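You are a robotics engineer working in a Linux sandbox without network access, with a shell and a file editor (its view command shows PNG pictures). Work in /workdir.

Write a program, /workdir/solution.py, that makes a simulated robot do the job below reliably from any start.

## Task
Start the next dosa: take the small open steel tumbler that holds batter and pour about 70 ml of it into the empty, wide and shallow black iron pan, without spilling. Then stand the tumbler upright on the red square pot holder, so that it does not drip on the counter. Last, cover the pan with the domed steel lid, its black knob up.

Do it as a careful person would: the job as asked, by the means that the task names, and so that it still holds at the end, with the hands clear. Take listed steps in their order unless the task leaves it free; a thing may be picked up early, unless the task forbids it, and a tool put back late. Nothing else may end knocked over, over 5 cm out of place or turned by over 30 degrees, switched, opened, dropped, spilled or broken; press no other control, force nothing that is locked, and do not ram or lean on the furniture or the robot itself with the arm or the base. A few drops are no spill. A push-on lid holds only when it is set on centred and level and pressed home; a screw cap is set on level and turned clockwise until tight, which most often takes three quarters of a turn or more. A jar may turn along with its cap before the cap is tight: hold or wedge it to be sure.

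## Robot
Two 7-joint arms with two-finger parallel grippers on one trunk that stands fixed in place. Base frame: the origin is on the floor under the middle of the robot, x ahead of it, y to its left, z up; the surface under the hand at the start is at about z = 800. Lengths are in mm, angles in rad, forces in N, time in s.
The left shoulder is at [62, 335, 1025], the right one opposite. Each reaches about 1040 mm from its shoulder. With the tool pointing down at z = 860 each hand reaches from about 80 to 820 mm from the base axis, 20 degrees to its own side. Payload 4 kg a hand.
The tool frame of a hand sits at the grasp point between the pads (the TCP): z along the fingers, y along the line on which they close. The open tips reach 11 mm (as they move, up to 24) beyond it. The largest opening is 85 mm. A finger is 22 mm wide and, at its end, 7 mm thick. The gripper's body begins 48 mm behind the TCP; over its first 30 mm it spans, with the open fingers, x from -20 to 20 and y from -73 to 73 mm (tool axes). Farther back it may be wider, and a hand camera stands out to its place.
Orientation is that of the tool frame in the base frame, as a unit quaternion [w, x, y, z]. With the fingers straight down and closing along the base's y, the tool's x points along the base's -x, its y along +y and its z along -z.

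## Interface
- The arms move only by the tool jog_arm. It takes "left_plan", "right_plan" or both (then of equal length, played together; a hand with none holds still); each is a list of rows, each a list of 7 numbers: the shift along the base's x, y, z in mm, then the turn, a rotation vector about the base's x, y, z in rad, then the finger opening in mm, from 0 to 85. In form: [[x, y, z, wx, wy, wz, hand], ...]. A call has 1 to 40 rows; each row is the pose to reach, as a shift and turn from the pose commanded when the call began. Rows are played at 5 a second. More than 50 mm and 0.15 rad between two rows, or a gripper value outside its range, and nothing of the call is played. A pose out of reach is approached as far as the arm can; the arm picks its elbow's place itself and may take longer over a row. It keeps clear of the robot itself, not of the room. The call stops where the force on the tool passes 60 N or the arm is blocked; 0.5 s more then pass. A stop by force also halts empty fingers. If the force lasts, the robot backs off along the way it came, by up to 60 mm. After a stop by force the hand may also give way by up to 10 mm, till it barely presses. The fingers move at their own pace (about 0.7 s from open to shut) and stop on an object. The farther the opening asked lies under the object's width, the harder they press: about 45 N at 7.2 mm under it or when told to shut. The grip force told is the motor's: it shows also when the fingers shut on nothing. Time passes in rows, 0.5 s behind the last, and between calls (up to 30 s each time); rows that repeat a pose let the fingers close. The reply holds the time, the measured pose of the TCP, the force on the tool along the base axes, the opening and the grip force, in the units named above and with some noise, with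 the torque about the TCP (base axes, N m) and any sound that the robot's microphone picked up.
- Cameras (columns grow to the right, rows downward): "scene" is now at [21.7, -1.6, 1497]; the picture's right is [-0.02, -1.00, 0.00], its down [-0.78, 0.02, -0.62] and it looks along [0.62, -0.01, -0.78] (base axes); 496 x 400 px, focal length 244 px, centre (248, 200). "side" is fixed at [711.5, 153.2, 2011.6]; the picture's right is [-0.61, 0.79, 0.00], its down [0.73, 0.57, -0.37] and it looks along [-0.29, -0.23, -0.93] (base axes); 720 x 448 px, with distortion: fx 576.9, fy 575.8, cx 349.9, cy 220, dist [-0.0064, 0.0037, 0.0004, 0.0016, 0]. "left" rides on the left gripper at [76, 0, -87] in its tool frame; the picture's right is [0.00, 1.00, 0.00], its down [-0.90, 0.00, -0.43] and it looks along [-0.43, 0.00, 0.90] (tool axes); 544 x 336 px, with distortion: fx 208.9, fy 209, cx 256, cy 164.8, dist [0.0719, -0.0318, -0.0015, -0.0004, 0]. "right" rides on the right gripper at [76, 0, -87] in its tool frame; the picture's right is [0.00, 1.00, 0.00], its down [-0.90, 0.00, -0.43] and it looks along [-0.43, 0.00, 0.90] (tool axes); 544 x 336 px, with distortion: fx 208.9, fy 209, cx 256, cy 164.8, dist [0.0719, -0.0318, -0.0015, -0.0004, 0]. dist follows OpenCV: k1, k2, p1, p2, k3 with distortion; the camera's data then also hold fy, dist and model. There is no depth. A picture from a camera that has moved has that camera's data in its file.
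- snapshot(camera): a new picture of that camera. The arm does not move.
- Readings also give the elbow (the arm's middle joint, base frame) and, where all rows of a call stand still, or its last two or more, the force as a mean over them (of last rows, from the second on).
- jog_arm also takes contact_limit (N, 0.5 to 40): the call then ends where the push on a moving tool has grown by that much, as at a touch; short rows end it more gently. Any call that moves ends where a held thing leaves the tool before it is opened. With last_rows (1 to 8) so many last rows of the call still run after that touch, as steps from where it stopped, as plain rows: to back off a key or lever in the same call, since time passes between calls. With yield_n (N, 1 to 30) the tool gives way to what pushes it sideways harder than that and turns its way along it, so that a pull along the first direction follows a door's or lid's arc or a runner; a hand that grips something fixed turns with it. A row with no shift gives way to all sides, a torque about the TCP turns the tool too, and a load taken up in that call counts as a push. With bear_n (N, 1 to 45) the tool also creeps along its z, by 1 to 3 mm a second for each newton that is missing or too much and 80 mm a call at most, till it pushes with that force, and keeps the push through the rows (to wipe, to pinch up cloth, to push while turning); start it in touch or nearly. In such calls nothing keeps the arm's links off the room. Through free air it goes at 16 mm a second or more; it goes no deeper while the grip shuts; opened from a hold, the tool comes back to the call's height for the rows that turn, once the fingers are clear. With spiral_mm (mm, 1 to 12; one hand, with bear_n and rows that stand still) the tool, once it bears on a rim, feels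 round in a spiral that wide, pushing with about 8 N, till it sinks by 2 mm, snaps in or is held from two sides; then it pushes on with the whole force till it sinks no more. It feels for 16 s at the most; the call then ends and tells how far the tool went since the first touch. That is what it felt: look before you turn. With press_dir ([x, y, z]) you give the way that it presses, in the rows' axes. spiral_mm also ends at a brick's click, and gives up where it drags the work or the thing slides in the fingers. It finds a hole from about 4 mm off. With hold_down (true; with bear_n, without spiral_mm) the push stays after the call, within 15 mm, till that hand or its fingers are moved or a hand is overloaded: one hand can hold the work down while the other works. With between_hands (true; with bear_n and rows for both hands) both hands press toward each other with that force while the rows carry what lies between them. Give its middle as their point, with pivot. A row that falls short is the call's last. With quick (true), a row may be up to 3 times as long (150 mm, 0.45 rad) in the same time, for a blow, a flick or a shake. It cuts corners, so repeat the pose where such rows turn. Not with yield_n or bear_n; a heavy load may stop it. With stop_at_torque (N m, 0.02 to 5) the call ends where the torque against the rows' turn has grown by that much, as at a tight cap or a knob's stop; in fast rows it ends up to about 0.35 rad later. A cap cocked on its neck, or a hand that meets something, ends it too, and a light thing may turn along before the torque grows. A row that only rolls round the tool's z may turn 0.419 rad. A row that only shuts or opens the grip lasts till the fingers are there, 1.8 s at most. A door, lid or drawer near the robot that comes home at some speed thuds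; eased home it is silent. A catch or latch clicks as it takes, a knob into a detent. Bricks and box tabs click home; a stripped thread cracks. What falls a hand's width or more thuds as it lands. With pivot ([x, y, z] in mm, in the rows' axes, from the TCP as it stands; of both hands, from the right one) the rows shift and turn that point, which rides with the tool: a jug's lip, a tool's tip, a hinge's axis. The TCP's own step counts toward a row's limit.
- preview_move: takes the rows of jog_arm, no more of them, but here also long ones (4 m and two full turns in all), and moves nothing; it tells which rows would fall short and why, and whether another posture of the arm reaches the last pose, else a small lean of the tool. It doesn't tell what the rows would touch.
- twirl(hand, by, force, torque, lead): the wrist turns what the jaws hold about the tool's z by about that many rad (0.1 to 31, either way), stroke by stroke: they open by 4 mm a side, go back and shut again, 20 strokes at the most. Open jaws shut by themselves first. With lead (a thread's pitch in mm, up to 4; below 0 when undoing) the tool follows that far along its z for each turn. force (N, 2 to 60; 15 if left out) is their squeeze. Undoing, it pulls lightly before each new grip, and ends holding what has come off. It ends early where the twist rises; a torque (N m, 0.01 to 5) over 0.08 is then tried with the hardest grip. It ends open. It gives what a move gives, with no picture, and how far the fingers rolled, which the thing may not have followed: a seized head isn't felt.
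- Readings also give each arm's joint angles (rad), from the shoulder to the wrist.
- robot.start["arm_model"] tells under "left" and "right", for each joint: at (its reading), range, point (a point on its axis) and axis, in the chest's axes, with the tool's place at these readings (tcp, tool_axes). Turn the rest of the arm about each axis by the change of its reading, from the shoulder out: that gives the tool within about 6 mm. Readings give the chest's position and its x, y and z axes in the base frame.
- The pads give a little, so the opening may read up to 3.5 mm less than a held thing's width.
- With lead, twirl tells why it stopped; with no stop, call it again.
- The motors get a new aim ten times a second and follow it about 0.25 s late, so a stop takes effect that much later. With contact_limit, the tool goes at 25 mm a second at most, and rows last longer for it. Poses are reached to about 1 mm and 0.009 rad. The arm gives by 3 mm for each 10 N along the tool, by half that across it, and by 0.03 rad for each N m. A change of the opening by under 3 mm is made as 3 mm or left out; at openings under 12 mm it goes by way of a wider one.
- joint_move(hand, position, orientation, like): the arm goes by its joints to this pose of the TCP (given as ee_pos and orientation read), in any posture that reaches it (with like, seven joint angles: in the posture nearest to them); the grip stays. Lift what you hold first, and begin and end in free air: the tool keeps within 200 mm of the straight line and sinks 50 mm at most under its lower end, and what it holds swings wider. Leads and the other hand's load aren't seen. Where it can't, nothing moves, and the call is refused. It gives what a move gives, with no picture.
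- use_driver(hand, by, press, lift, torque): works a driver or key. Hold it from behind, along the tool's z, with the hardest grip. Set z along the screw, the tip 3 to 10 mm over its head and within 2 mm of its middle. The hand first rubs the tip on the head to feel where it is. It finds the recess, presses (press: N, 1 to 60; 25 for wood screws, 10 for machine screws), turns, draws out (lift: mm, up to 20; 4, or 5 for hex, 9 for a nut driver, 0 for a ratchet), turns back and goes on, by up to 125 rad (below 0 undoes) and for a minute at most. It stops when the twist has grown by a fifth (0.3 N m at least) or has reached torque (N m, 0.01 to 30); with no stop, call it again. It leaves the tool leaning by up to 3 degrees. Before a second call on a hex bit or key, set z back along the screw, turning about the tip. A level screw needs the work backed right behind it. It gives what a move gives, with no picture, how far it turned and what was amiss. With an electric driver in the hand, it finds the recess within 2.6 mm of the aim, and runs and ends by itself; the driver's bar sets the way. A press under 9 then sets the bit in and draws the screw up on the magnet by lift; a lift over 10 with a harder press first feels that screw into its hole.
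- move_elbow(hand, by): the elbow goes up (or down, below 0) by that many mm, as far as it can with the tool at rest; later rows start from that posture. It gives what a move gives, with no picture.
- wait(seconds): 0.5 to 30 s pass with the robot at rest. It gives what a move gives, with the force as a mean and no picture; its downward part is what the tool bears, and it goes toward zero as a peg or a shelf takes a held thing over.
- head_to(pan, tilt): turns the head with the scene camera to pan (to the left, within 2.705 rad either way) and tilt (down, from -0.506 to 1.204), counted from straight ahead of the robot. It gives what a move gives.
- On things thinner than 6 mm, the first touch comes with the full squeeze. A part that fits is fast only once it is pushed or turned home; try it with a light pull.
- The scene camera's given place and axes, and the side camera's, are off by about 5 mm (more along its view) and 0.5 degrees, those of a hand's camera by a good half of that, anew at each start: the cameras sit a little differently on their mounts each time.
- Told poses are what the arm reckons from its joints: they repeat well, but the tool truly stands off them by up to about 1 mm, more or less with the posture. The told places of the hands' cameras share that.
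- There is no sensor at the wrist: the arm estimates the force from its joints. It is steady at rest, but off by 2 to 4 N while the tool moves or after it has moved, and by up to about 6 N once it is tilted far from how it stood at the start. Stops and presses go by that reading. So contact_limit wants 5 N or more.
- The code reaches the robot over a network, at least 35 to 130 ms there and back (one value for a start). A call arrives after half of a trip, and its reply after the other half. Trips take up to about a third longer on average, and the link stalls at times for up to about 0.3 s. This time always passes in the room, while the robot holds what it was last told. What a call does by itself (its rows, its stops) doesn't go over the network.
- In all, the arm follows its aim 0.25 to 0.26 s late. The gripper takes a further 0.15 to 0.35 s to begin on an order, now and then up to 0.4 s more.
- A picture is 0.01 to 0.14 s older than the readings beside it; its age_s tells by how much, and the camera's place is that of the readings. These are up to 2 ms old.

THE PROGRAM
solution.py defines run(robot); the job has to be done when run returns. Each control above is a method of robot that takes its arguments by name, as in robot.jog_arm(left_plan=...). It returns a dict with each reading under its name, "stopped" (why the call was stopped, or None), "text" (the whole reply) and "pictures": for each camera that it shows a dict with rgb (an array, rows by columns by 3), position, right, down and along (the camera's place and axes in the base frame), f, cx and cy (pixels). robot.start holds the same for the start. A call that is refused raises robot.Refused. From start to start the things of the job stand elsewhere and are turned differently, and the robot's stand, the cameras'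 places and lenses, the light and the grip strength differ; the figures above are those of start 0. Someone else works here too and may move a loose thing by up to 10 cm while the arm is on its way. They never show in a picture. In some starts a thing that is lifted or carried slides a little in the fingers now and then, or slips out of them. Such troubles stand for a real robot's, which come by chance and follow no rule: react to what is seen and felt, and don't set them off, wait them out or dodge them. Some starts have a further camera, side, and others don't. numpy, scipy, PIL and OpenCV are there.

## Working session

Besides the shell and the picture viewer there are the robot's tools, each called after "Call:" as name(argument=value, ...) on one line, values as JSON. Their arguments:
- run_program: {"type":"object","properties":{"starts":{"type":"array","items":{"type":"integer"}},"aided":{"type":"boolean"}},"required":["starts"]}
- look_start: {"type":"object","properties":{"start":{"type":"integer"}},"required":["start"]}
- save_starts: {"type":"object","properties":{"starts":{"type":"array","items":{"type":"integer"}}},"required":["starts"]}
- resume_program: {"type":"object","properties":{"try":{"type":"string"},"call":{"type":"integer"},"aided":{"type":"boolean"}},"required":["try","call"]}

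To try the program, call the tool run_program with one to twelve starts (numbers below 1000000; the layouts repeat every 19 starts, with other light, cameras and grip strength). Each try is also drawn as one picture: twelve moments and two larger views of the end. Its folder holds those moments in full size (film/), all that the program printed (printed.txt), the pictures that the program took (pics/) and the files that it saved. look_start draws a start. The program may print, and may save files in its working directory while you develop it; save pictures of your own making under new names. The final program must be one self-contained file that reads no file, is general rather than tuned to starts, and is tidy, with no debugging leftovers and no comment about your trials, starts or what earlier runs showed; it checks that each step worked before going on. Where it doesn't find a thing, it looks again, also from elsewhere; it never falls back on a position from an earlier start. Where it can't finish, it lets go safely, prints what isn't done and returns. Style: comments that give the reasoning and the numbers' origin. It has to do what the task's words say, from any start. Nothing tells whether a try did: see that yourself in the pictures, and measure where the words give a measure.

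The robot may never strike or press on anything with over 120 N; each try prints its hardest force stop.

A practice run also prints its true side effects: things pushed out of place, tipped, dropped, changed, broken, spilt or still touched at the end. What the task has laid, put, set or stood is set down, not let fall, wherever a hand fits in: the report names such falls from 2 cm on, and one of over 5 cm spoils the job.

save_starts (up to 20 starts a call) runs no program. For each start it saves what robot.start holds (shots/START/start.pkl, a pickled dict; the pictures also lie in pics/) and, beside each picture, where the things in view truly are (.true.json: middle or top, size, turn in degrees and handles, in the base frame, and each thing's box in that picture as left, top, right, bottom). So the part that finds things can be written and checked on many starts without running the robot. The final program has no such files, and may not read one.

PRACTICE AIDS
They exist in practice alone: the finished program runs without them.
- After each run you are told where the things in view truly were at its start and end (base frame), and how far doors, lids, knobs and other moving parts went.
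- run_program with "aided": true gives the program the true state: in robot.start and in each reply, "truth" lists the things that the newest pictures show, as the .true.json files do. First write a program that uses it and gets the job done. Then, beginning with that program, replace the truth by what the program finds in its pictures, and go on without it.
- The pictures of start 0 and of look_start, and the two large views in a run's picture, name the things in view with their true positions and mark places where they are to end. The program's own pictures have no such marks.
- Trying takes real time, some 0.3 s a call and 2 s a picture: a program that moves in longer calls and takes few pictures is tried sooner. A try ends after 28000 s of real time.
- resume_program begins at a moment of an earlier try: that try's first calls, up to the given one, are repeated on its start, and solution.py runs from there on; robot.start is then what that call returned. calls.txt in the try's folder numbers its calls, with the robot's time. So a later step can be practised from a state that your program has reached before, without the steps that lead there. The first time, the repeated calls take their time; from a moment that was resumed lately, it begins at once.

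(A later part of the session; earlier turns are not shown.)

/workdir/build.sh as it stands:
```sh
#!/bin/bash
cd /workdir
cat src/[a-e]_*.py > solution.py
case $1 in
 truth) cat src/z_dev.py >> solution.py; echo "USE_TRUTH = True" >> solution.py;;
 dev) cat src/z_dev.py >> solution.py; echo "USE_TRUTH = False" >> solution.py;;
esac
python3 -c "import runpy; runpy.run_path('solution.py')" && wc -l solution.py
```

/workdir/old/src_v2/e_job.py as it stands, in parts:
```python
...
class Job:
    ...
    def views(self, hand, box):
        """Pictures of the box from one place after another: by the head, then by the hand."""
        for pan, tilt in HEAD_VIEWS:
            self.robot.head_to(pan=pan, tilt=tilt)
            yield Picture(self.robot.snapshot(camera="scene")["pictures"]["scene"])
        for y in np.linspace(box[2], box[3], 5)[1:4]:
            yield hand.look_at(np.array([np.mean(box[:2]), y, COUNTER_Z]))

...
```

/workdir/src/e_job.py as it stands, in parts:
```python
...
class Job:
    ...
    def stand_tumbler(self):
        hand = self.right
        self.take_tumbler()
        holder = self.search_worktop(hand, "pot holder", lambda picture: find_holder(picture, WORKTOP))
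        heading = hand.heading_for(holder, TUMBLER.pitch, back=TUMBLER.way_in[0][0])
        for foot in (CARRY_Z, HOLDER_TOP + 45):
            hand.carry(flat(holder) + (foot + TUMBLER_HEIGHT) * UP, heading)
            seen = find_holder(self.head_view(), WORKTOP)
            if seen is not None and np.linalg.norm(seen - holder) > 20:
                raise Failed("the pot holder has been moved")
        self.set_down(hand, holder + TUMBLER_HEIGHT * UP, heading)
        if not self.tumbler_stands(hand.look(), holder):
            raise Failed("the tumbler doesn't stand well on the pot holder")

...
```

```bash
cd /workdir && sed -n 1,465p solution.py
```

```text
"""Start the next dosa: pour 70 ml of batter, stand the tumbler on the pot holder, cover the pan.

The right hand takes the tumbler and the left hand the lid. Each works across the body, because
a hand that is tilted far enough to reach the pan has no room close to its own shoulder.
Tumbler, lid and pan are found as circles of known size, and the amount poured is read from
the fall of the batter's level, which the hand camera sees inside the held tumbler.
Lengths are in mm, angles in rad and volumes in ml, all in the base frame.
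"""
from dataclasses import dataclass, replace
from itertools import chain
from typing import Callable

import cv2
import numpy as np
from scipy.ndimage import gaussian_filter1d, map_coordinates, maximum_filter
from scipy.optimize import least_squares
from scipy.spatial.transform import Rotation

UP = np.array([0.0, 0.0, 1.0])
rad = np.radians

# The things' sizes, measured on pictures from several sides.
COUNTER_Z = 800.0
TUMBLER_HEIGHT = 95.5
TUMBLER_RIM = 37.6          # outer radius of the flared lip
HOLDER_SIDE = 140.0
HOLDER_TOP = COUNTER_Z + 11.0     # a little pressed in by the tumbler
LID_RIM = 116.0
LID_RIM_HEIGHT = 2.0
KNOB_RADIUS = 16.0
KNOB_HEIGHT = 59.0          # from the lid's rim to the widest part of its knob
PAN_RIM = 124.5
PAN_RIM_Z = 965.0           # on the burner
DOSA_RADIUS = 103.3         # poured batter covers the pan's flat floor
DOSA_Z = 950.0
LID_SEAT_Z = 961.0          # the lid's rim sits a little inside the pan's

# Where to search, as (x from, x to, y from, y to): the counter in reach, and the stove behind it.
WORKTOP = (120.0, 640.0, -560.0, 660.0)
STOVE = (620.0, 980.0, -340.0, 560.0)


class Failed(Exception):
    """A step can't be finished."""


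def turn(rotvec):
    return Rotation.from_rotvec(rotvec).as_matrix()


def turn_between(a, b):
    """The rotation vector that takes orientation a to orientation b."""
    return Rotation.from_matrix(b @ a.T).as_rotvec()


def unit(v):
    return v / np.linalg.norm(v, axis=-1, keepdims=True)


def compass(angle):
    return np.array([np.cos(angle), np.sin(angle), 0.0])


def flat(v):
    return v * np.array([1.0, 1.0, 0.0])


def circle(centre, radius, axis=UP, count=120):
    a = np.linspace(0, 2 * np.pi, count, endpoint=False)[:, None]
    u = unit(np.cross([0.0, 1.0, 0.0], axis))
    return centre + radius * (np.cos(a) * u + np.sin(a) * np.cross(unit(axis), u))


def around(point, reach):
    return (point[0] - reach, point[0] + reach, point[1] - reach, point[1] + reach)


# ---------------------------------------------------------------------------------- seeing

BLACK = 12.0        # added to brightness before dividing by it, so that grain in the blacks is no edge


class Picture:
    """A picture with its camera model."""

    def __init__(self, data):
        self.rgb = np.asarray(data["rgb"], np.float32)
        self.position = np.array(data["position"], float)
        self.axes = np.array([data["right"], data["down"], data["along"]], float)
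        self.matrix = np.array([[data["f"], 0, data["cx"]], [0, data.get("fy", data["f"]), data["cy"]], [0, 0, 1.0]])
        self.dist = np.array(data.get("dist", np.zeros(5)), float)

    def project(self, points):
        c = (points - self.position) @ self.axes.T
        depth = np.maximum(c[..., 2], 1.0)
        x, y = c[..., 0] / depth, c[..., 1] / depth
        r2 = np.minimum(x * x + y * y, 3.0)     # the lens polynomial folds back outside the picture
        k1, k2, p1, p2, k3 = self.dist
        gain = 1 + r2 * (k1 + r2 * (k2 + r2 * k3))
        xd = x * gain + 2 * p1 * x * y + p2 * (r2 + 2 * x * x)
        yd = y * gain + 2 * p2 * x * y + p1 * (r2 + 2 * y * y)
        return np.stack([xd, yd], -1) * self.matrix[[0, 1], [0, 1]] + self.matrix[:2, 2]

    def shows(self, pixels, margin=2):
        height, width = self.rgb.shape[:2]
        return np.all((pixels >= margin) & (pixels <= np.array([width, height]) - 1 - margin), -1)

    def slide_to(self, points, z):
        """Moves points along their lines of sight to the height z."""
        ray = points - self.position
        return self.position + ray * ((z - self.position[2]) / ray[..., 2:])

    def sample(self, pixels):
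        where = [pixels[..., 1], pixels[..., 0]]
        return np.stack([map_coordinates(self.rgb[..., c], where, order=1, mode="nearest") for c in range(3)], -1)

    def colours(self, points):
        """The colours at those of the points that are in view."""
        pixels = self.project(points)
        return self.sample(pixels[self.shows(pixels)])

    def brightness(self, points):
        colours = self.colours(points)
        return np.median(colours.mean(-1)) if len(colours) else np.nan

    def sharpness(self, blur, cap):
        """A function that tells how strong an edge shows at points; the cap keeps glints from outweighing all else."""
        grey = cv2.GaussianBlur(np.log(self.rgb.mean(-1) + BLACK), (0, 0), blur)
        slope = np.minimum(np.hypot(*np.gradient(grey)), cap)
        return lambda points: map_coordinates(slope, np.moveaxis(self.project(points), -1, 0)[::-1], order=1)

    def alignment(self):
        """A function that tells how well outlines run along edges. Edges across them count against, so that clutter
        scores nothing. Angles are doubled, which makes light-on-dark and dark-on-light alike."""
        gy, gx = np.gradient(cv2.GaussianBlur(np.log(self.rgb.mean(-1) + BLACK), (0, 0), 1.0))
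        edge = (gx + 1j * gy) ** 2
        edge /= np.abs(edge) + 0.015 ** 2

        def score(outlines):
            x, y = np.moveaxis(self.project(outlines), -1, 0)
            way = np.angle(np.gradient(x + 1j * y, axis=-1))
            return -np.mean(np.real(map_coordinates(edge, [y, x], order=1) * np.exp(-2j * way)), -1)
        return score

    def from_above(self, box, z, step):
        """Redraws the plane at height z as seen from above: the image, its points and which are in view."""
        x, y = np.meshgrid(np.arange(box[0], box[1], step), np.arange(box[2], box[3], step), indexing="ij")
        points = np.stack([x, y, np.full_like(x, z)], -1)
        pixels = self.project(points)
        top = cv2.remap(self.rgb, pixels.astype(np.float32), None, cv2.INTER_LINEAR, borderMode=cv2.BORDER_REPLICATE)
        return top, points, self.shows(pixels)

    def across(self, outline, reach):
        """Colours across a closed outline, inside first: (colours, offsets in px, pixels, outward normals)."""
        pixels = self.project(outline)
        tangent = unit(np.roll(pixels, -1, 0) - np.roll(pixels, 1, 0))
        normal = tangent[:, ::-1] * [1, -1]
        normal *= np.sign(np.sum(normal * (pixels - pixels.mean(0))))
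        offsets = np.arange(-reach, reach + 0.01, 0.25)
        strip = self.sample(pixels[:, None] + normal[:, None] * offsets[:, None])
        return gaussian_filter1d(strip, 0.8, axis=0, mode="wrap"), offsets, pixels, normal


def ring_candidates(picture, box, z, radius, count=6):
    """The likeliest centres of a level ring in the box, each with the share of it that shows as an edge."""
    step = max(1.5, radius / 45)
    pad = radius + 4 * step
    top, points, seen = picture.from_above(np.add(box, [-pad, pad, -pad, pad]), z, step)
    middle = np.array([np.mean(box[:2]), np.mean(box[2:]), z])
    pixel = np.linalg.norm(middle - picture.position) / picture.matrix[0, 0] / step
    # On a log scale an edge is as strong in dim light as in bright.
    top = cv2.GaussianBlur(np.log(top + BLACK), (0, 0), max(1.0, 0.5 * pixel))
    gx, gy = np.gradient(top, axis=(0, 1))
    # Doubling an edge's angle makes light-on-dark and dark-on-light alike. The strength is capped,
    # so that a whole faint ring beats a part of a bright one.
    edge = np.sum((gx + 1j * gy) ** 2, -1) * max(pixel, 1.0) ** 2
    edge = seen * edge / (np.abs(edge) + 0.004)
    size = int(radius / step) + 3
    kx, ky = np.mgrid[-size:size + 1, -size:size + 1]
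    band = np.exp(-0.5 * (np.hypot(kx, ky) - radius / step) ** 2)
    kernel = band / band.sum() * np.exp(2j * np.arctan2(ky, kx))
    score = sum(cv2.filter2D(part(edge).astype(np.float32), -1, part(kernel).astype(np.float32))
                for part in (np.real, np.imag))
    inside = (np.abs(points[..., 0] - middle[0]) <= (box[1] - box[0]) / 2) \
        & (np.abs(points[..., 1] - middle[1]) <= (box[3] - box[2]) / 2)
    peak = inside & (score == maximum_filter(score, int(radius / step / 2))) & (score > 0.05)
    order = np.argsort(-score[peak])[:count]
    return list(zip(points[peak][order], score[peak][order]))


def edge_points(picture, outline, reach):
    """The strongest edge across each point of an outline: (pixels, normals, strength relative to the brightness)."""
    strip, offsets, pixels, normal = picture.across(outline, reach + 1)
    slope = 4 * np.sqrt(np.mean(gaussian_filter1d(strip, 2, axis=1, order=1) ** 2, -1))
    best = 4 + np.argmax((slope * np.exp(-0.5 * (offsets / reach) ** 2))[:, 4:-4], 1)
    before, peak, after = (slope[np.arange(len(best)), best + k] for k in (-1, 0, 1))
    fine = np.clip(0.5 * (before - after) / np.minimum(before - 2 * peak + after, -1e-6), -1, 1)
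    strength = peak / (strip.mean((1, 2)) + BLACK) * picture.shows(pixels, reach)
    return pixels + normal * (offsets[best] + 0.25 * fine)[:, None], normal, strength


def fit_ring(picture, centre, radius, axis=UP, lean_doubt=1e-4, with_knob=False):
    """Refines a ring of known size: its centre, its axis and the share of it that fits an edge.

    The edges decide. Where they leave it open, the height is held to 3 mm and the axis to lean_doubt.
    The lid's knob may join in; its rounded edge is less sure than a rim, so it gets few points.
    """
    sideways = circle(0, 1, axis, 4)[:2] * lean_doubt

    def outlines(p):
        middle, lean = centre + p[:3], unit(axis + p[3:] @ sideways)
        knob = [circle(middle + KNOB_HEIGHT * lean, KNOB_RADIUS, lean, 16)] if with_knob else []
        return [circle(middle, radius, lean)] + knob

    def misses(p):
        return np.sum((picture.project(np.vstack(outlines(p))) - edges) * normal, 1)

    p = np.zeros(5)
    for reach in (4.0, 2.5, 1.5):
        edges, normal, strength = map(np.concatenate, zip(*(edge_points(picture, line, reach) for line in outlines(p))))
        weight = np.clip(strength / 0.04, 0, 1)
        p = least_squares(lambda p: np.append(weight * misses(p), [0.1, 0.3, 0.3] * p[2:]), p,
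                          loss="cauchy", f_scale=0.35).x
    return centre + p[:3], unit(axis + p[3:] @ sideways), np.mean((np.abs(misses(p)) < 0.7) & (strength > 0.02))


def find_ring(picture, box, z, radius, least, looks_right):
    """The centre of the best ring in the box that fits by the least share and looks right, or None."""
    # A camera may sit 5 mm off its told place. From close by that changes a ring's size too much for one search.
    heights = (z, z - 5, z + 5) if picture.position[2] - z < 6 * radius else (z,)
    fits = [fit_ring(picture, centre, radius) for height in heights
            for centre, score in ring_candidates(picture, box, height, radius) if score > 0.6 * least]
    # A ring of another size fits too, but at a wrong distance. A true one is off by less than 4.5 % of that.
    fits = [(share, centre) for centre, _, share in fits if share > least
            and abs(centre[2] - z) < max(12, 0.045 * np.linalg.norm(centre - picture.position)) and looks_right(centre)]
    return max(fits, key=lambda fit: fit[0])[1] if fits else None


def find_tumbler(picture, box, stand, least=0.6):
    """The centre of the tumbler's rim: a ring with bare, light steel inside."""
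    def looks_right(centre):
        inside = picture.colours(circle(centre, 0.8 * TUMBLER_RIM))
        red, _, blue = np.median(inside, 0)
        return np.percentile(inside.mean(-1), 25) > 40 and 0.7 < red / max(blue, 1) < 1.9
    return find_ring(picture, box, stand + TUMBLER_HEIGHT, TUMBLER_RIM, least, looks_right)


def find_lid(picture, box, stand, least=0.4):
    """The centre of the lid's rim: a ring that is bright from its skirt up, with a dark knob over its middle."""
    def looks_right(centre):
        knob = picture.brightness(circle(centre + KNOB_HEIGHT * UP, 0.4 * KNOB_RADIUS))
        return all(knob < 0.6 * picture.brightness(circle(centre + height * UP, share * LID_RIM))
                   for share, height in ((0.965, 0), (0.6, 25)))
    return find_ring(picture, box, stand + LID_RIM_HEIGHT, LID_RIM, least, looks_right)


def find_lid_by_knob(picture, box, stand):
    """Where the lid's rim would be if it hung level under its knob: a dark spot with bright steel all round.

    However askew the lid lies on the pan, its knob stays within 3 mm of the same height.
    """
    places = picture.from_above(box, stand + LID_RIM_HEIGHT + KNOB_HEIGHT, 1.5)[1].reshape(-1, 3)
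    knob = places[picture.sharpness(1.0, 0.2)(places[:, None] + circle(0, KNOB_RADIUS, count=60)).mean(1).argmax()]
    steel = picture.colours(circle(knob, 1.5 * KNOB_RADIUS)).mean(-1)
    if len(steel) and picture.brightness(circle(knob, 0.5 * KNOB_RADIUS)) < 0.6 * np.percentile(steel, 15):
        return knob - KNOB_HEIGHT * UP
    return None


def pan_shades(picture, rim):
    """How bright the wall and the floor are of a pan that has its rim's centre at rim."""
    floor = rim + (DOSA_Z - PAN_RIM_Z) * UP
    return picture.brightness(circle(rim - 5 * UP, PAN_RIM - 7)), picture.brightness(circle(floor, 0.6 * DOSA_RADIUS))


def find_pan(picture, box):
    """The centre of the pan's rim.

    Its wall has at most 0.4 of the picture's brightness and 0.8 of its own floor's. The plate and the
    burners make rings too, but have no such dark wall.
    """
    def looks_right(rim):
        wall, floor = pan_shades(picture, rim)
        return wall < 0.46 * picture.rgb.mean() and wall < 0.87 * floor
    return find_ring(picture, box, PAN_RIM_Z, PAN_RIM, 0.45, looks_right)


def find_filled_pan(picture, box):
    """The same, and more exactly, by the disc of batter in it.

    The batter is 8 times as bright as the wall round it; the white plate is only 2.5 times as bright as the stove.
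    """
    def looks_right(dosa):
        wall, floor = pan_shades(picture, dosa + rise)
        return floor > 4 * wall

    rise = (PAN_RIM_Z - DOSA_Z) * UP
    dosa = find_ring(picture, box, DOSA_Z, DOSA_RADIUS, 0.65, looks_right)
    return None if dosa is None else dosa + rise


def find_holder(picture, box):
    """The middle of the pot holder's top: a red patch of its size, even if something stands before or on it."""
    step = 3.0
    top, points, seen = picture.from_above(np.add(box, [-110, 110, -110, 110]), HOLDER_TOP - 3, step)
    red = seen & (top[..., 0] > 60) & (top[..., 0] > 1.8 * top[..., 1]) & (top[..., 0] > 1.8 * top[..., 2])
    # An opening of 27 mm takes out the holder's loop and the red tongs.
    red = cv2.morphologyEx(red.astype(np.uint8), cv2.MORPH_OPEN, cv2.getStructuringElement(cv2.MORPH_ELLIPSE, (9, 9)))
    count, labels = cv2.connectedComponents(red)
    found = []
    for label in range(1, count):
        patch = points[labels == label][:, :2].astype(np.float32)
        middle, sides, _ = cv2.minAreaRect(patch)
        if len(patch) * step ** 2 > 0.5 * HOLDER_SIDE ** 2 and np.all(np.abs(np.subtract(sides, HOLDER_SIDE)) < 22):
            found.append((len(patch), np.array([*middle, HOLDER_TOP])))
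    return max(found, key=lambda patch: patch[0])[1] if found else None


def refit_held(picture, radius, last, guesses, with_knob=False):
    """The best fit from the guesses, each as (score, rim, axis), unless the last known pose fits nearly as well."""
    guesses = [guess[1:] for guess in sorted(guesses, key=lambda guess: -guess[0])[:6]]
    stayed, *slid = (fit_ring(picture, rim, radius, axis, 0.03, with_knob) for rim, axis in [last, *guesses])
    best = max(slid, key=lambda fit: fit[2])
    return best if best[2] > stayed[2] + 0.07 else stayed


def find_held_tumbler(picture, rim, axis, grasp_point, pads):
    """Refits the held tumbler that was last at rim and axis, as (rim, axis, share that fits).

    Between two pads it can only pivot about their line and slide in their plane; being tapered, up as well as down.
    """
    up, ahead = np.mgrid[-30:36:1.5, -12:12:1.5].reshape(2, -1, 1)
    slides = up * axis + ahead * unit(np.cross(axis, pads))
    alignment = picture.alignment()
    guesses = []
    for angle in rad(np.arange(-24, 25, 3)):
        swing = turn(pads * angle)
        rims = grasp_point + swing @ (rim - grasp_point) + slides
        scores = alignment(rims[:, None] + circle(0, TUMBLER_RIM, swing @ axis, 60))
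        guesses.append((scores.max(), rims[scores.argmax()], swing @ axis))
    rim, lean, share = refit_held(picture, TUMBLER_RIM, (rim, axis), guesses)
    return rim, unit(lean - pads * (pads @ (lean - axis))), share


def find_held_lid(picture, rim, axis, _, pads):
    """The same for the lid, whose knob slides only a little but may roll any way.

    It goes by the far halves of knob and rim. The knob's near side shows three edges, and the hand hides the rim's.
    """
    forward = unit(np.cross(axis, pads))
    up, ahead = np.mgrid[-16:4:1.0, -4:5:1.0].reshape(2, -1, 1)
    knobs = rim + KNOB_HEIGHT * axis + up * np.cross(pads, forward) + ahead * forward
    pivot, roll = rad(np.mgrid[-24:25:1.5, -24:25:1.5]).reshape(2, -1, 1)
    swings = turn(pivot * pads + roll * forward)
    bearings = rad(np.arange(-93, 94, 6))[:, None]
    far_half = np.cos(bearings) * forward + np.sin(bearings) * np.cross(axis, forward)
    rims = (LID_RIM * far_half - KNOB_HEIGHT * axis) @ swings.transpose(0, 2, 1)
    alignment = picture.alignment()
    knob_scores = alignment(knobs[:, None] + KNOB_RADIUS * far_half)
    guesses = []
    for k in np.argsort(-knob_scores)[:40]:
        scores = alignment(knobs[k] + rims) + 0.5 * knob_scores[k]
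        lean = swings[scores.argmax()] @ axis
        guesses.append((scores.max(), knobs[k] - KNOB_HEIGHT * lean, lean))
    return refit_held(picture, LID_RIM, (rim, axis), guesses, with_knob=True)


# ---------------------------------------------------------------------------------- the batter

# The tumbler's inside is a cone, measured by fitting the batter's edge from six sides at three levels.
INNER_FOOT = 25.85
INNER_SLOPE = 0.078
INNER_FLOOR = 2.0
# The point over which the tilted batter stops running, as radius and height. It stands 3.6 mm proud of
# the wall where the lip begins to flare, because batter is thick. Calibrated for tilts of 56 to 76 degrees.
CREST = (29.1, 88.9)


def inner_radius(level):
    return INNER_FOOT + INNER_SLOPE * level


def volume_at(level):
    return np.pi * (inner_radius(level) ** 3 - inner_radius(INNER_FLOOR) ** 3) / (3 * INNER_SLOPE) / 1000


def tilt_that_leaves(volume):
    """The tilt at which the tumbler keeps just this much: all that lies below the crest, slice by slice."""
    tilts = rad(np.arange(95.0, 10.0, -0.5))
    levels = np.arange(INNER_FLOOR + 0.25, TUMBLER_HEIGHT, 0.5)
    radii = inner_radius(levels)
    chord = np.clip((CREST[0] - (CREST[1] - levels) / np.tan(tilts[:, None])) / radii, -1, 1)
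    kept = 0.5 * np.sum(radii ** 2 * (np.arccos(chord) - chord * np.sqrt(1 - chord ** 2)), 1) / 1000
    return np.interp(volume, kept, tilts)


def level_on_far_wall(picture, rim, axis):
    """The batter's level, where it meets the far wall: going up, the last sharp step from dark to light.

    It holds in any light, but is only as good as the axis.
    """
    far = unit(np.cross(axis, np.cross(rim - picture.position, axis)))
    bearings = rad(np.arange(-40, 31, 2.5))[:, None, None]
    levels = np.arange(0, 80, 0.25)[:, None]
    wall = rim + (levels - TUMBLER_HEIGHT) * axis \
        + inner_radius(levels) * (np.cos(bearings) * far + np.sin(bearings) * np.cross(far, axis))
    grey = np.log(picture.sample(picture.project(wall)).mean(-1) + BLACK)
    rise = np.percentile(gaussian_filter1d(grey, 3, axis=1, order=1), 65, axis=0)
    step = rise - gaussian_filter1d(rise, 16)       # less the steel's own slow shading
    steps = levels[(step == maximum_filter(step, 9)) & (step > 0.35 * step.max())]
    # The batter's shadowed margin makes a step as well, up to 9 mm under the true one.
    return steps[steps < levels[step.argmax()] + 9].max()


def batter_edge(picture, rim, axis, level, shift=(0, 0)):
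    """The batter's edge at a level in the upright tumbler, and where the near wall doesn't hide it."""
    edge = circle(rim + (level - TUMBLER_HEIGHT) * axis + [*shift, 0], inner_radius(level))
    throat = rim - 8 * axis         # where the lip begins to flare
    return edge, np.linalg.norm(picture.slide_to(edge, throat[2]) - throat, axis=1) < 31


def level_by_outline(picture, rim, axis):
    """The batter's level, by a fit of its whole edge. It needs no exact axis, but a bright glint can mislead it."""
    def outline(p):
        return batter_edge(picture, rim, axis, level=p[2], shift=p[:2])

    def clarity(level):
        edge, in_view = outline((0, 0, level))
        return sharpness(edge[in_view]).mean()

    def misses(p):
        return np.append(np.sum((picture.project(outline(p)[0]) - edges) * normal, 1)[usable], 0.03 * p[:2])

    sharpness = picture.sharpness(0.7, 0.04)
    p = np.array([0, 0, max(np.arange(4, 80, 0.5), key=clarity)])
    for reach in (3.5, 2.5, 2.5):
        edge, in_view = outline(p)
        strip, offsets, pixels, normal = picture.across(edge, reach + 2)
        slope = np.abs(gaussian_filter1d(np.log(strip.mean(-1) + BLACK), 2, axis=1, order=1))
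        # The outermost clear step is the edge; those inside it are shadows and glints on the batter.
        steps = (slope == maximum_filter(slope, (1, 3)))[:, 8:-8]
        steps &= slope[:, 8:-8] > np.maximum(0.005, 0.3 * slope[:, 8:-8].max(1, keepdims=True))
        edges = pixels + normal * np.where(steps, offsets[8:-8], -reach).max(1, keepdims=True)
        usable = in_view & steps.any(1)
        p = least_squares(misses, p, loss="cauchy", f_scale=0.3).x
    return p[2]


# ---------------------------------------------------------------------------------- moving

ROW_TIME = 0.2
MOST_ROWS = 40
OPEN, SHUT = 85.0, 0.0
SHOULDER = np.array([62.0, 335.0, 0.0])     # the left one, from the chest
TOOL_LENGTH = 309.0         # from the wrist to the grasp point, by the arm model
WRIST_ROOM = 315.0          # the elbow folds no further than 243 from shoulder to wrist; this leaves a margin
CARRY_Z = 1005.0            # a load's underside clears the pan, the tallest thing on the way, by 40 mm
CLEAR_Z = 1110.0            # an empty hand clears everything, the lid on the pan included
LOWEST_WRIST = 975.0        # the wrist, some 65 mm in radius, passes 45 mm over the knob of the lid on the counter
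TOUCH = 6.0                 # N; over the 4 N by which the force reading wanders

# Joint angles, alike for both arms. Parked, a hand is out to its own side, clear of the other arm and the head's view.
# Midway it is high ahead of its shoulder. By the arm model, a direct swing from there to its park or to any place
# of work keeps within 165 mm of the straight line, so joint_move needs no detour.
PARKED = np.array([-0.8, -0.2, 0.0, 1.4, 0.0, 1.25, 0.0])
```

```bash
cd /workdir && sed -n 465,790p solution.py
```

```text
PARKED = np.array([-0.8, -0.2, 0.0, 1.4, 0.0, 1.25, 0.0])
MIDWAY = np.array([0.1, -0.3, 0.0, 2.2, 1.1, -0.3, -0.7])


class Blocked(Failed):
    """An arm didn't get to where it was sent."""


class Unseen(Failed):
    """The load can't be made out in the hand's picture."""


def tilted(heading, pitch):
    """The tool's orientation with the fingers along heading, pitch below level, and the camera on top."""
    along = compass(heading) * np.cos(pitch) - UP * np.sin(pitch)
    top = compass(heading) * np.sin(pitch) + UP * np.cos(pitch)
    return np.column_stack([top, np.cross(along, top), along])


def eased(rows):
    """Fractions of a way for so many rows, starting and ending gently. The peak speed is pi / 2 of the mean."""
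    return (1 - np.cos(np.pi * np.arange(1, rows + 1) / rows)) / 2


class Hand:
    """One arm, moved to poses in the base frame."""

    def __init__(self, robot, name):
        self.robot, self.name = robot, name
        self.side = 1 if name == "left" else -1
        self.chest = np.array(robot.start["chest position"])
        self.shoulder = self.chest + SHOULDER * [1, self.side, 1]
        self.model = {key: np.array(value) for key, value in robot.start["arm_model"][name].items()}
        self.opening = OPEN
        self.load = None        # the Thing in the fingers
        self.rim = None         # the centre of its rim and its axis, in the tool frame
        self.axis = None
        self.place = "start"    # or "park" or "work"
        self.note(robot.start)

    def note(self, reply):
        w, x, y, z = reply[self.name + "_orientation"]
        self.orientation = Rotation.from_quat([x, y, z, w]).as_matrix()
        self.position = np.array(reply[self.name + "_ee_pos"], float)
        self.gap, self.time, self.stopped = reply[self.name + "_finger_gap"], reply["time_s"], reply.get("stopped")
        if self.load and self.gap < self.load.width - 15:
            name, self.load = self.load.name, None
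            raise Failed(f"the {name} slipped out of the fingers")

    def check_at(self, position, orientation):
        if self.stopped or np.linalg.norm(position - self.position) > 8 \
                or np.linalg.norm(turn_between(self.orientation, orientation)) > 0.05:
            raise Blocked(f"the {self.name} arm was stopped on its way")

    def look(self):
        return Picture(self.robot.snapshot(camera=self.name)["pictures"][self.name])

    def wait(self, seconds):
        self.note(self.robot.wait(seconds=seconds))

    def play(self, poses, **options):
        """Plays up to 40 poses as rows."""
        rows = [[*map(float, position - self.position), *map(float, turn_between(self.orientation, orientation)),
                 self.opening] for position, orientation in poses]
        self.note(self.robot.jog_arm(**{self.name + "_plan": rows}, **options))

    def follow(self, poses):
        self.play(poses)
        self.check_at(*poses[-1])

    def move(self, position, orientation=None, speed=180.0, spin=0.4):
        """Goes in a straight line, at no more than speed (mm/s) and spin (rad/s)."""
        start, facing = self.position, self.orientation
        shift = position - start
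        twist = np.zeros(3) if orientation is None else turn_between(facing, orientation)
        rows = np.pi / 2 * max(np.linalg.norm(shift) / speed, np.linalg.norm(twist) / spin) / ROW_TIME
        calls = int(rows // MOST_ROWS) + 1
        way = eased(max(2, int(np.ceil(rows / calls))))
        for call in range(calls):
            self.follow([(start + shift * f, turn(twist * f) @ facing) for f in (call + way) / calls])

    def grip(self, opening):
        """Opens or shuts the fingers in place; a row that does only this lasts until they are there."""
        self.opening = opening
        self.play([(self.position, self.orientation)] * 2)

    def lower(self, depth):
        """Sinks by up to depth until the load touches down, and tells whether it did.

        Short rows keep the overrun behind the touch to a few newtons.
        """
        goal = self.position[2] - depth
        steps = np.linspace(0, depth, int(np.clip(depth / 1.5, 2, MOST_ROWS)) + 1)[1:]
        self.play([(self.position - step * UP, self.orientation) for step in steps], contact_limit=TOUCH)
        if self.stopped:
            return True
        # The arm gives so much that a touch may show only as a lag behind its aim. Rows count from
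        # that aim, so the lag is taken back, or the hand would sink by it on letting go.
        lag = self.position[2] - goal
        self.play([(self.position + lag * UP, self.orientation)] * 2)
        return lag > 2.5

    def release(self):
        """Lets the load go and backs out the way the hand came in. The fingers spread fully only once clear."""
        way, self.load = self.load.way_in, None
        self.grip(min(OPEN, self.gap + 20))
        grasp_point, heading = self.position, self.heading()
        for short, above in way[-2::-1]:
            self.move(grasp_point - short * compass(heading) + above * UP, speed=80)
            self.opening = OPEN

    def pose_at(self, angles):
        """The tool's pose for joint angles, by the arm model."""
        position, orientation = self.model["tcp"], self.model["tool_axes"].T
        for point, axis, by in reversed(list(zip(self.model["point"], self.model["axis"], angles - self.model["at"]))):
            swing = turn(axis * by)
            position, orientation = point + swing @ (position - point), swing @ orientation
        return self.chest + position, orientation

    def posture_for(self, position, orientation):
        """The joint angles for a pose, with the elbow on top and the last joint in mid range.

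        Left to itself, the arm may choose a flipped wrist, whose last joint runs out of travel in pouring.
        """
        def misses(angles):
            reached, facing = self.pose_at(angles)
            return np.hstack([(reached - position) / TOOL_LENGTH, turn_between(orientation, facing),
                              angles[2], 0.01 * (angles - usual)])

        wrist = position - TOOL_LENGTH * orientation[:, 2] - self.shoulder
        usual = np.array([-self.side * np.arctan2(wrist[1], wrist[0]), 0.4, 0.0, 2.0, 0.5, -0.7, 0.0])
        return least_squares(misses, usual).x

    def swing(self, angles):
        """Takes the empty hand by its joints to the pose and posture that these angles give."""
        position, orientation = self.pose_at(angles)
        x, y, z, w = Rotation.from_matrix(orientation).as_quat().tolist()
        self.note(self.robot.joint_move(hand=self.name, position=position.tolist(), orientation=[w, x, y, z],
                                        like=angles.tolist()))
        self.check_at(position, orientation)

    def go_to(self, place):
        """Parks the empty hand, or makes it ready to work."""
        if place == self.place:
            return
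        self.rise()
        if "work" in (place, self.place):
            self.swing(MIDWAY)
        if place == "park":
            self.swing(PARKED)
        self.place = place

    def rise(self):
        """Straight up to where nothing is in the way: an empty hand open, a load upright."""
        if self.load:
            rim = self.load_rim()
            self.carry(flat(rim) + max(rim[2], CARRY_Z + self.load.rim_height) * UP, self.heading(), speed=100)
            return
        if self.opening != OPEN:
            self.grip(OPEN)
        if self.position[2] < CLEAR_Z - 10:
            self.move(flat(self.position) + CLEAR_Z * UP)

    def heading_for(self, target, pitch, back=0.0):
        """Points the fingers away from the shoulder, turned inward as far as the wrist needs for room,
        at the target and up to back short of it."""
        reach = flat(target - self.shoulder)
        lengths = TOOL_LENGTH * np.cos(pitch) + np.linspace(0, back, 5)
        for inward in rad(np.arange(0, 120, 2)):
            heading = np.arctan2(reach[1], reach[0]) - self.side * inward
            if np.linalg.norm(reach - lengths[:, None] * compass(heading), axis=1).min() > WRIST_ROOM:
                break
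        return heading

    def pose_for(self, rim, heading, tip=np.eye(3)):
        """The tool's pose that puts the load's rim at rim, the load upright and then turned by tip.

        If the load has slid so that this would bring the wrist too low, it is left to lean a little instead.
        """
        nominal = tilted(heading, self.load.pitch)
        orientation = tip @ turn(np.cross(nominal @ self.axis, UP)) @ nominal
        wrist = rim - orientation @ (self.rim + [0, 0, TOOL_LENGTH])
        lean = max(0.0, LOWEST_WRIST - wrist[2]) / TOOL_LENGTH
        orientation = turn(np.cross(UP, compass(heading)) * lean) @ orientation
        return rim - orientation @ self.rim, orientation

    def carry(self, rim, heading, speed=150.0):
        self.move(*self.pose_for(rim, heading), speed=speed)

    def look_at(self, spot):
        """A picture of spot from above and short of it, so that it shows beyond the fingers and their load."""
        self.go_to("work")
        if self.load:
            stand = flat(spot) - 305 * compass(self.heading_for(spot, self.load.pitch))
            self.carry(stand + (CARRY_Z + self.load.rim_height + 30) * UP, self.heading_for(stand, self.load.pitch))
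        else:
            heading = self.heading_for(spot, rad(40), back=150)
            self.swing(self.posture_for(flat(spot) - 150 * compass(heading) + 1150 * UP, tilted(heading, rad(40))))
        return self.look()

    def check_load(self):
        """Measures how the load sits in the fingers now, as it may have slid. Gives the picture."""
        picture = self.look()
        rim, axis, share = self.load.find_held(picture, self.load_rim(), self.load_axis(),
                                               self.position, self.orientation[:, 1])
        if share < self.load.in_view:
            raise Unseen(f"the {self.load.name} can't be made out in the fingers")
        self.rim = self.orientation.T @ (rim - self.position)
        if np.linalg.norm(axis - self.load_axis()) > rad(1.5):      # less is the fit's own scatter
            self.axis = self.orientation.T @ axis
        return picture

    def lift(self):
        """Rises with the load and measures it; if that fails, again before other backgrounds, by turning inward."""
        self.rise()
        rim = self.load_rim()
        for inward in rad([15, 30]):
            try:
                return self.check_load()
            except Unseen:
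                self.carry(rim, self.heading_for(rim, self.load.pitch) - self.side * inward)
        return self.check_load()

    def load_rim(self):
        return self.position + self.orientation @ self.rim

    def load_axis(self):
        return self.orientation @ self.axis

    def heading(self):
        along = np.cross(UP, self.orientation[:, 1])
        return np.arctan2(along[1], along[0])


# ---------------------------------------------------------------------------------- the job

AMOUNT = 70.0
FIRST_POUR = 60.0           # a degree of tilt is 4 ml, so this can't overshoot; the rest is topped up
CLOSE_ENOUGH = 3.0          # about what the level can be read to
LOW_LEVEL = 11.0            # 20 ml, about the least that is left after pouring
LIP_BEARING = rad(60)       # from the fingers' heading to the point of the lip that pours: clear of the left finger
HEAD_VIEWS = ((0, 0.9), (0.4, 0.8), (-0.4, 0.8), (0, 0.6))
TRIES = 8


@dataclass
class Thing:
    """What a hand needs to know to take a round thing from the side."""
    name: str
    find: Callable
    find_held: Callable
    rim_height: float
    grip: tuple             # the grasp point, as (short of the axis, above the rim)
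    pitch: float
    width: float            # the fingers' opening on it
    in_view: float          # the least share of its rim that shows while it is held
    way_in: list            # where to stop and look on the way to it, as (short of it, above it)

    def grasp_point(self, rim, heading, stand_off):
        short, above = np.add(self.grip, stand_off)
        return rim - short * compass(heading) + above * UP


# Gripped 26 under the rim with the fingers 25 degrees down, the rim clears the palm by 7 mm, the hand camera
# sees the batter, and the wrist passes over the lid. The last stretch runs along the fingers, under the lip.
TUMBLER = Thing("tumbler", find_tumbler, find_held_tumbler, TUMBLER_HEIGHT, grip=(4, -26), pitch=rad(25), width=65,
                in_view=0.66, way_in=[(120, 130), (60, 58), (60, 28), (0, 0)])
# The pan is out of reach for a hand that points down. At 30 degrees the finger tips end 3 mm over the dome,
# and the knob can slide 17 mm down the pads before it comes off them.
LID = Thing("lid", find_lid, find_held_lid, LID_RIM_HEIGHT, grip=(12, KNOB_HEIGHT - 3), pitch=rad(30), width=33,
            in_view=0.35, way_in=[(110, 140), (48, 48), (0, 0)])
# A lid that lies askew lifts its dome toward the finger tips, so it is taken 5 mm higher.
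ASKEW_LID = replace(LID, find=find_lid_by_knob, grip=(10, KNOB_HEIGHT + 2))


class Spout:
    """Tips the held tumbler about its lip, over the middle of the pan."""

    def __init__(self, hand, pan):
        self.hand, self.pan = hand, flat(pan)
        self.heading = hand.heading_for(pan, TUMBLER.pitch)
        self.outward = compass(self.heading + LIP_BEARING)
        self.tilt = 0.0

    def approach(self):
        position, orientation = self.pose(0.0)
        self.hand.move(position + 25 * UP, orientation, speed=150)
        self.hand.move(position, orientation, speed=80)

    def pose(self, tilt):
        """The lip stays as low as it can, so that nothing splashes, while the foot keeps 14 mm over the pan's rim."""
        tip = turn(np.cross(UP, self.outward) * tilt)
        foot = (tip @ (-10 * self.outward - TUMBLER_HEIGHT * UP))[2]
        lip = self.pan - 8 * self.outward + (PAN_RIM_Z + 14 + max(-foot, 30)) * UP
        return self.hand.pose_for(lip - tip @ self.outward * TUMBLER_RIM, self.heading, tip)

    def tip(self, tilt, rate):
        start, self.tilt = self.tilt, tilt
        rows = min(MOST_ROWS, int(np.pi / 2 * abs(tilt - start) / rate / ROW_TIME) + 2)
        self.hand.follow([self.pose(start + (tilt - start) * f) for f in eased(rows)])

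    def steady(self):
        """Makes up for any slide in the fingers, which would change the tilt. Gives the picture taken for it."""
        picture = self.hand.check_load()
        seen = picture, self.hand.load_rim(), self.hand.load_axis()
        self.hand.move(*self.pose(self.tilt))
        return seen

    def pour(self, brink, tilt):
        """Goes briskly to just short of the brink, slowly on to tilt, and holds that until the batter stops running."""
        try:
            self.tip(brink - rad(6), rad(25))
            self.steady()
            self.tip(tilt - rad(2), rad(4))
            self.tilt = tilt
            until = self.hand.time + 7
            while self.hand.time < until:
                self.steady()
        finally:
            if self.hand.load:
                self.tip(0.0, rad(25))


class Job:
    def __init__(self, robot):
        self.robot = robot
```

```bash
cd /workdir && sed -n 788,982p solution.py; sed -n 1070,1100p solution.py
```

```text
class Job:
    def __init__(self, robot):
        self.robot = robot
        self.left, self.right = Hand(robot, "left"), Hand(robot, "right")
        self.at_first = None        # the batter in the tumbler before any was poured
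        self.expected = None        # and what should be in it now
        self.taken_from = None      # the load's rim and the hand's heading where it was taken
        self.sight_error = 0.0      # how much too high the hand camera saw the load while it still stood there
        self.pan = None
        self.lid_carried = False    # from then on the lid may be on the pan

    # ------------------------------------------------------------------ finding

    def head_view(self):
        return Picture(self.robot.snapshot(camera="scene")["pictures"]["scene"])

    def head_views(self):
        for pan, tilt in HEAD_VIEWS:
            self.robot.head_to(pan=pan, tilt=tilt)
            yield self.head_view()

    @staticmethod
    def hand_views(hand, box):
        for y in np.linspace(box[2], box[3], 5)[1:4]:
            yield hand.look_at(np.array([np.mean(box[:2]), y, COUNTER_Z]))

    @staticmethod
    def search(name, find, *views):
        """Looks from one place after another until find gives an answer."""
        for picture in chain(*views):
            found = find(picture)
            if found is not None:
                return found
        raise Failed(f"the {name} is nowhere to be seen")

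    def search_worktop(self, hand, name, find):
        return self.search(name, find, self.head_views(), self.hand_views(hand, WORKTOP))

    def locate_pan(self, hand, find):
        """The head sees the black pan poorly, so only what the hand camera confirms from straight before it counts."""
        def confirm(guess):
            return None if guess is None else find(hand.look_at(guess), around(guess, 130))

        seen = confirm(self.pan)
        if seen is None:
            seen = self.search("pan", lambda picture: confirm(find(picture, STOVE)),
                               self.hand_views(hand, STOVE), self.head_views())
        self.pan = seen
        return seen

    def locate(self, hand, thing):
        """Clears the head's view and finds the rim of a thing on the worktop.

        In so wide a field a stove knob or a glint may fit three quarters of a ring, so more is asked for.
        """
        self.left.go_to("park")
        self.right.go_to("park")
        return self.search_worktop(hand, thing.name, lambda picture: thing.find(picture, WORKTOP, COUNTER_Z, 0.77))

    # ------------------------------------------------------------------ taking and setting down

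    def close_in(self, hand, thing, rim, stand):
        """Goes to the grasp point and looks at each stop, beginning anew whenever the thing has been moved."""
        hand.go_to("work")
        stop, too_high = 0, 0.0
        for _ in range(TRIES * len(thing.way_in)):
            rim = flat(rim) + (stand + thing.rim_height) * UP
            if stop == 0:
                hand.rise()
                heading = hand.heading_for(rim, thing.pitch, back=thing.way_in[0][0])
                facing = tilted(heading, thing.pitch)
                hand.swing(hand.posture_for(thing.grasp_point(rim, heading, thing.way_in[0]), facing))
            else:
                hand.move(thing.grasp_point(rim, heading, thing.way_in[stop]), facing, speed=60)
            # A camera that sits off its told place sees the thing too high or too low at every stop alike.
            # The search follows that only halfway, so that one poor fit can't lead it astray.
            seen = thing.find(hand.look(), around(rim, 130), stand + too_high / 2)
            if seen is None:
                raise Failed(f"the {thing.name} is out of the hand's sight")
            too_high = seen[2] - rim[2]
            # The head's aim is good to 25 mm. Closer in, the open fingers have 5 mm to spare.
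            stop = stop + 1 if np.linalg.norm(flat(seen - rim)) < (5 if stop else 25) else 0
            rim = flat(seen) + rim[2] * UP
            if stop == len(thing.way_in):
                return rim, heading
        raise Failed(f"the {thing.name} doesn't stay in its place")

    def grasp(self, hand, thing, rim, stand):
        """Shuts the fingers on a thing, and gives a picture of it between them."""
        self.taken_from = rim, _ = self.close_in(hand, thing, rim, stand)
        hand.grip(SHUT)
        if abs(hand.gap - thing.width) > 6:
            raise Failed(f"the fingers missed the {thing.name}")
        picture = hand.look()
        seen = thing.find(picture, around(rim, 30), stand)
        if seen is None:        # the shut fingers hide a part of it
            seen = rim
        hand.load = thing
        hand.rim, hand.axis = hand.orientation.T @ (seen - hand.position), hand.orientation.T @ UP
        self.sight_error = seen[2] - rim[2]
        return picture

    def set_down(self, hand, rim, heading):
        """From a little above, lowers the load until it rests with its rim at rim, and lets it go."""
        rim = rim + self.sight_error * UP
        hand.check_load()
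        height = 25.0
        # A stop above the place comes from a slide on the way down or a quirk of the force reading. A true one recurs.
        for allowance in (5, 5, 9, 13):
            hand.carry(rim + (height + 5) * UP, heading, speed=60)
            touched = hand.lower(height + 5 + 8)
            hand.check_load()
            height = hand.load_rim()[2] - rim[2]
            if touched and height < allowance:
                return hand.release()
            if height < -5:
                raise Failed(f"nothing bears the {hand.load.name} where it should stand")
        raise Failed(f"something is in the way under the {hand.load.name}")

    def carry_back(self, hand):
        """Brings the load to 45 mm over the place where it was taken."""
        rim, heading = self.taken_from
        hand.rise()
        for height in (hand.load_rim()[2], rim[2] + 45):
            hand.carry(flat(rim) + height * UP, heading)

    def put_back(self, hand):
        self.carry_back(hand)
        self.set_down(hand, *self.taken_from)

    # ------------------------------------------------------------------ the steps

    def take_tumbler(self):
        hand = self.right
        if not hand.load:
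            rim, stand = self.locate(hand, TUMBLER), COUNTER_Z
            # The head can't see heights to the holder's thickness, but it can see whether the tumbler is within it.
            holder = find_holder(self.head_view(), around(rim, 100))
            if holder is not None and np.linalg.norm(flat(rim - holder)) < HOLDER_SIDE / 2:
                stand = HOLDER_TOP
            picture = self.grasp(hand, TUMBLER, rim, stand)
            if self.at_first is None:
                self.expected = volume_at(level_on_far_wall(picture, hand.load_rim(), UP))
        hand.lift()

    def batter_left(self, spout):
        """The middle one of three estimates, any one of which may be misled."""
        self.right.wait(3)          # for the batter to settle
        picture, rim, axis = spout.steady()
        self.check_tumbler_grip(picture, rim, axis)
        readings = [volume_at(read(picture, rim, axis)) for read in (level_on_far_wall, level_by_outline)]
        return np.median([self.expected, *readings])

    def check_tumbler_grip(self, picture, rim, axis):
        """Sets the tumbler down for a new grip if it has slid so far that a low level couldn't be read.

        A fresh grip shows 0.6 of the batter's edge; with only a third, a reading may be 10 ml out. A rim more
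        than 52 mm over the grasp point is seen too flat. Before pouring, room is left for a further slide.
        """
        least_share, most_height = (0.43, 42) if self.at_first is None else (0.37, 52)
        _, in_view = batter_edge(picture, rim, axis, LOW_LEVEL)
        if in_view.mean() > least_share and self.right.rim @ self.right.axis < most_height:
            return
        if self.at_first is None:
            self.put_back(self.right)
        else:                       # once poured from, it would drip on the counter
            self.persist(self.stand_tumbler)
        raise Failed("the tumbler had slid in the fingers and needs a new grip")

    def pour(self):
        self.take_tumbler()
        spout = Spout(self.right, self.locate_pan(self.right, find_pan))
        spout.approach()
        left = self.batter_left(spout)
        self.at_first = self.at_first or left
        extra = 0.0                 # how much more tilt this batter takes than the model says
        for _ in range(TRIES):
            poured = self.at_first - left
            if poured > AMOUNT - CLOSE_ENOUGH:
                self.check_batter_in_pan()
                print(f"Poured about {poured:.0f} ml.")
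                return
            self.expected = max(0.0, self.at_first - (FIRST_POUR if poured < FIRST_POUR - 10 else AMOUNT))
            spout.pour(tilt_that_leaves(left), tilt_that_leaves(self.expected) + extra)
            left = self.batter_left(spout)
            extra += np.clip(tilt_that_leaves(self.expected) - tilt_that_leaves(left), -rad(2), rad(2))
        raise Failed(f"only {self.at_first - left:.0f} ml came out")

    def check_batter_in_pan(self):
        """The level tells only that batter has left the tumbler, not where it went."""
        self.search("poured batter", lambda picture: find_filled_pan(picture, around(self.pan, 130)),
                    [self.right.look_at(self.pan)], self.hand_views(self.right, STOVE), self.head_views())

    def stand_tumbler(self):
        hand = self.right
                    raise
                print(f"Trying again, since {why}.")

    def let_go(self):
        """Puts what is still held back where it was taken, by touch alone, and gets the hands clear."""
        for hand in (self.left, self.right):
            try:
                if hand.load:
                    self.carry_back(hand)
                    hand.lower(60)
                    hand.release()
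                hand.go_to("park")
            except (Failed, self.robot.Refused) as why:
                print(f"The {hand.name} hand stays where it is, since {why}.")


def run(robot):
    job = Job(robot)
    steps = [(job.pour, "pouring 70 ml into the pan"), (job.stand_tumbler, "standing the tumbler on the pot holder"),
             (job.cover_pan, "covering the pan"), (job.clear_hands, "the last check")]
    for done, (step, _) in enumerate(steps):
        try:
            job.persist(step)
        except (Failed, robot.Refused) as why:
            print(f"Stopped, since {why}. Not done: {'; '.join(name for _, name in steps[done:])}.")
            job.let_go()
            return
    print("Done: the batter is poured, the tumbler stands on the pot holder and the pan is covered.")
```

```bash
cd /workdir && python3 - <<'EOF'
p='src/e_job.py'
s=open(p).read()
old="""            if seen is not None and np.linalg.norm(seen - holder) > 20:
"""
new="""            # What hides a part of the holder shifts its middle by up to 15 mm in each of the two views.
            if seen is not None and np.linalg.norm(seen - holder) > 30:
"""
assert s.count(old)==1
open(p,'w').write(s.replace(old,new))
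EOF
./build.sh && diff solution.py old/final_v6.py; cp solution.py old/final_v7.py; python3 -c "import ast;ast.parse(open('solution.py').read())"
```

```text
1098 solution.py
989,990c989
<             # What hides a part of the holder shifts its middle by up to 15 mm in each of the two views.
<             if seen is not None and np.linalg.norm(seen - holder) > 30:
---
>             if seen is not None and np.linalg.norm(seen - holder) > 20:
```

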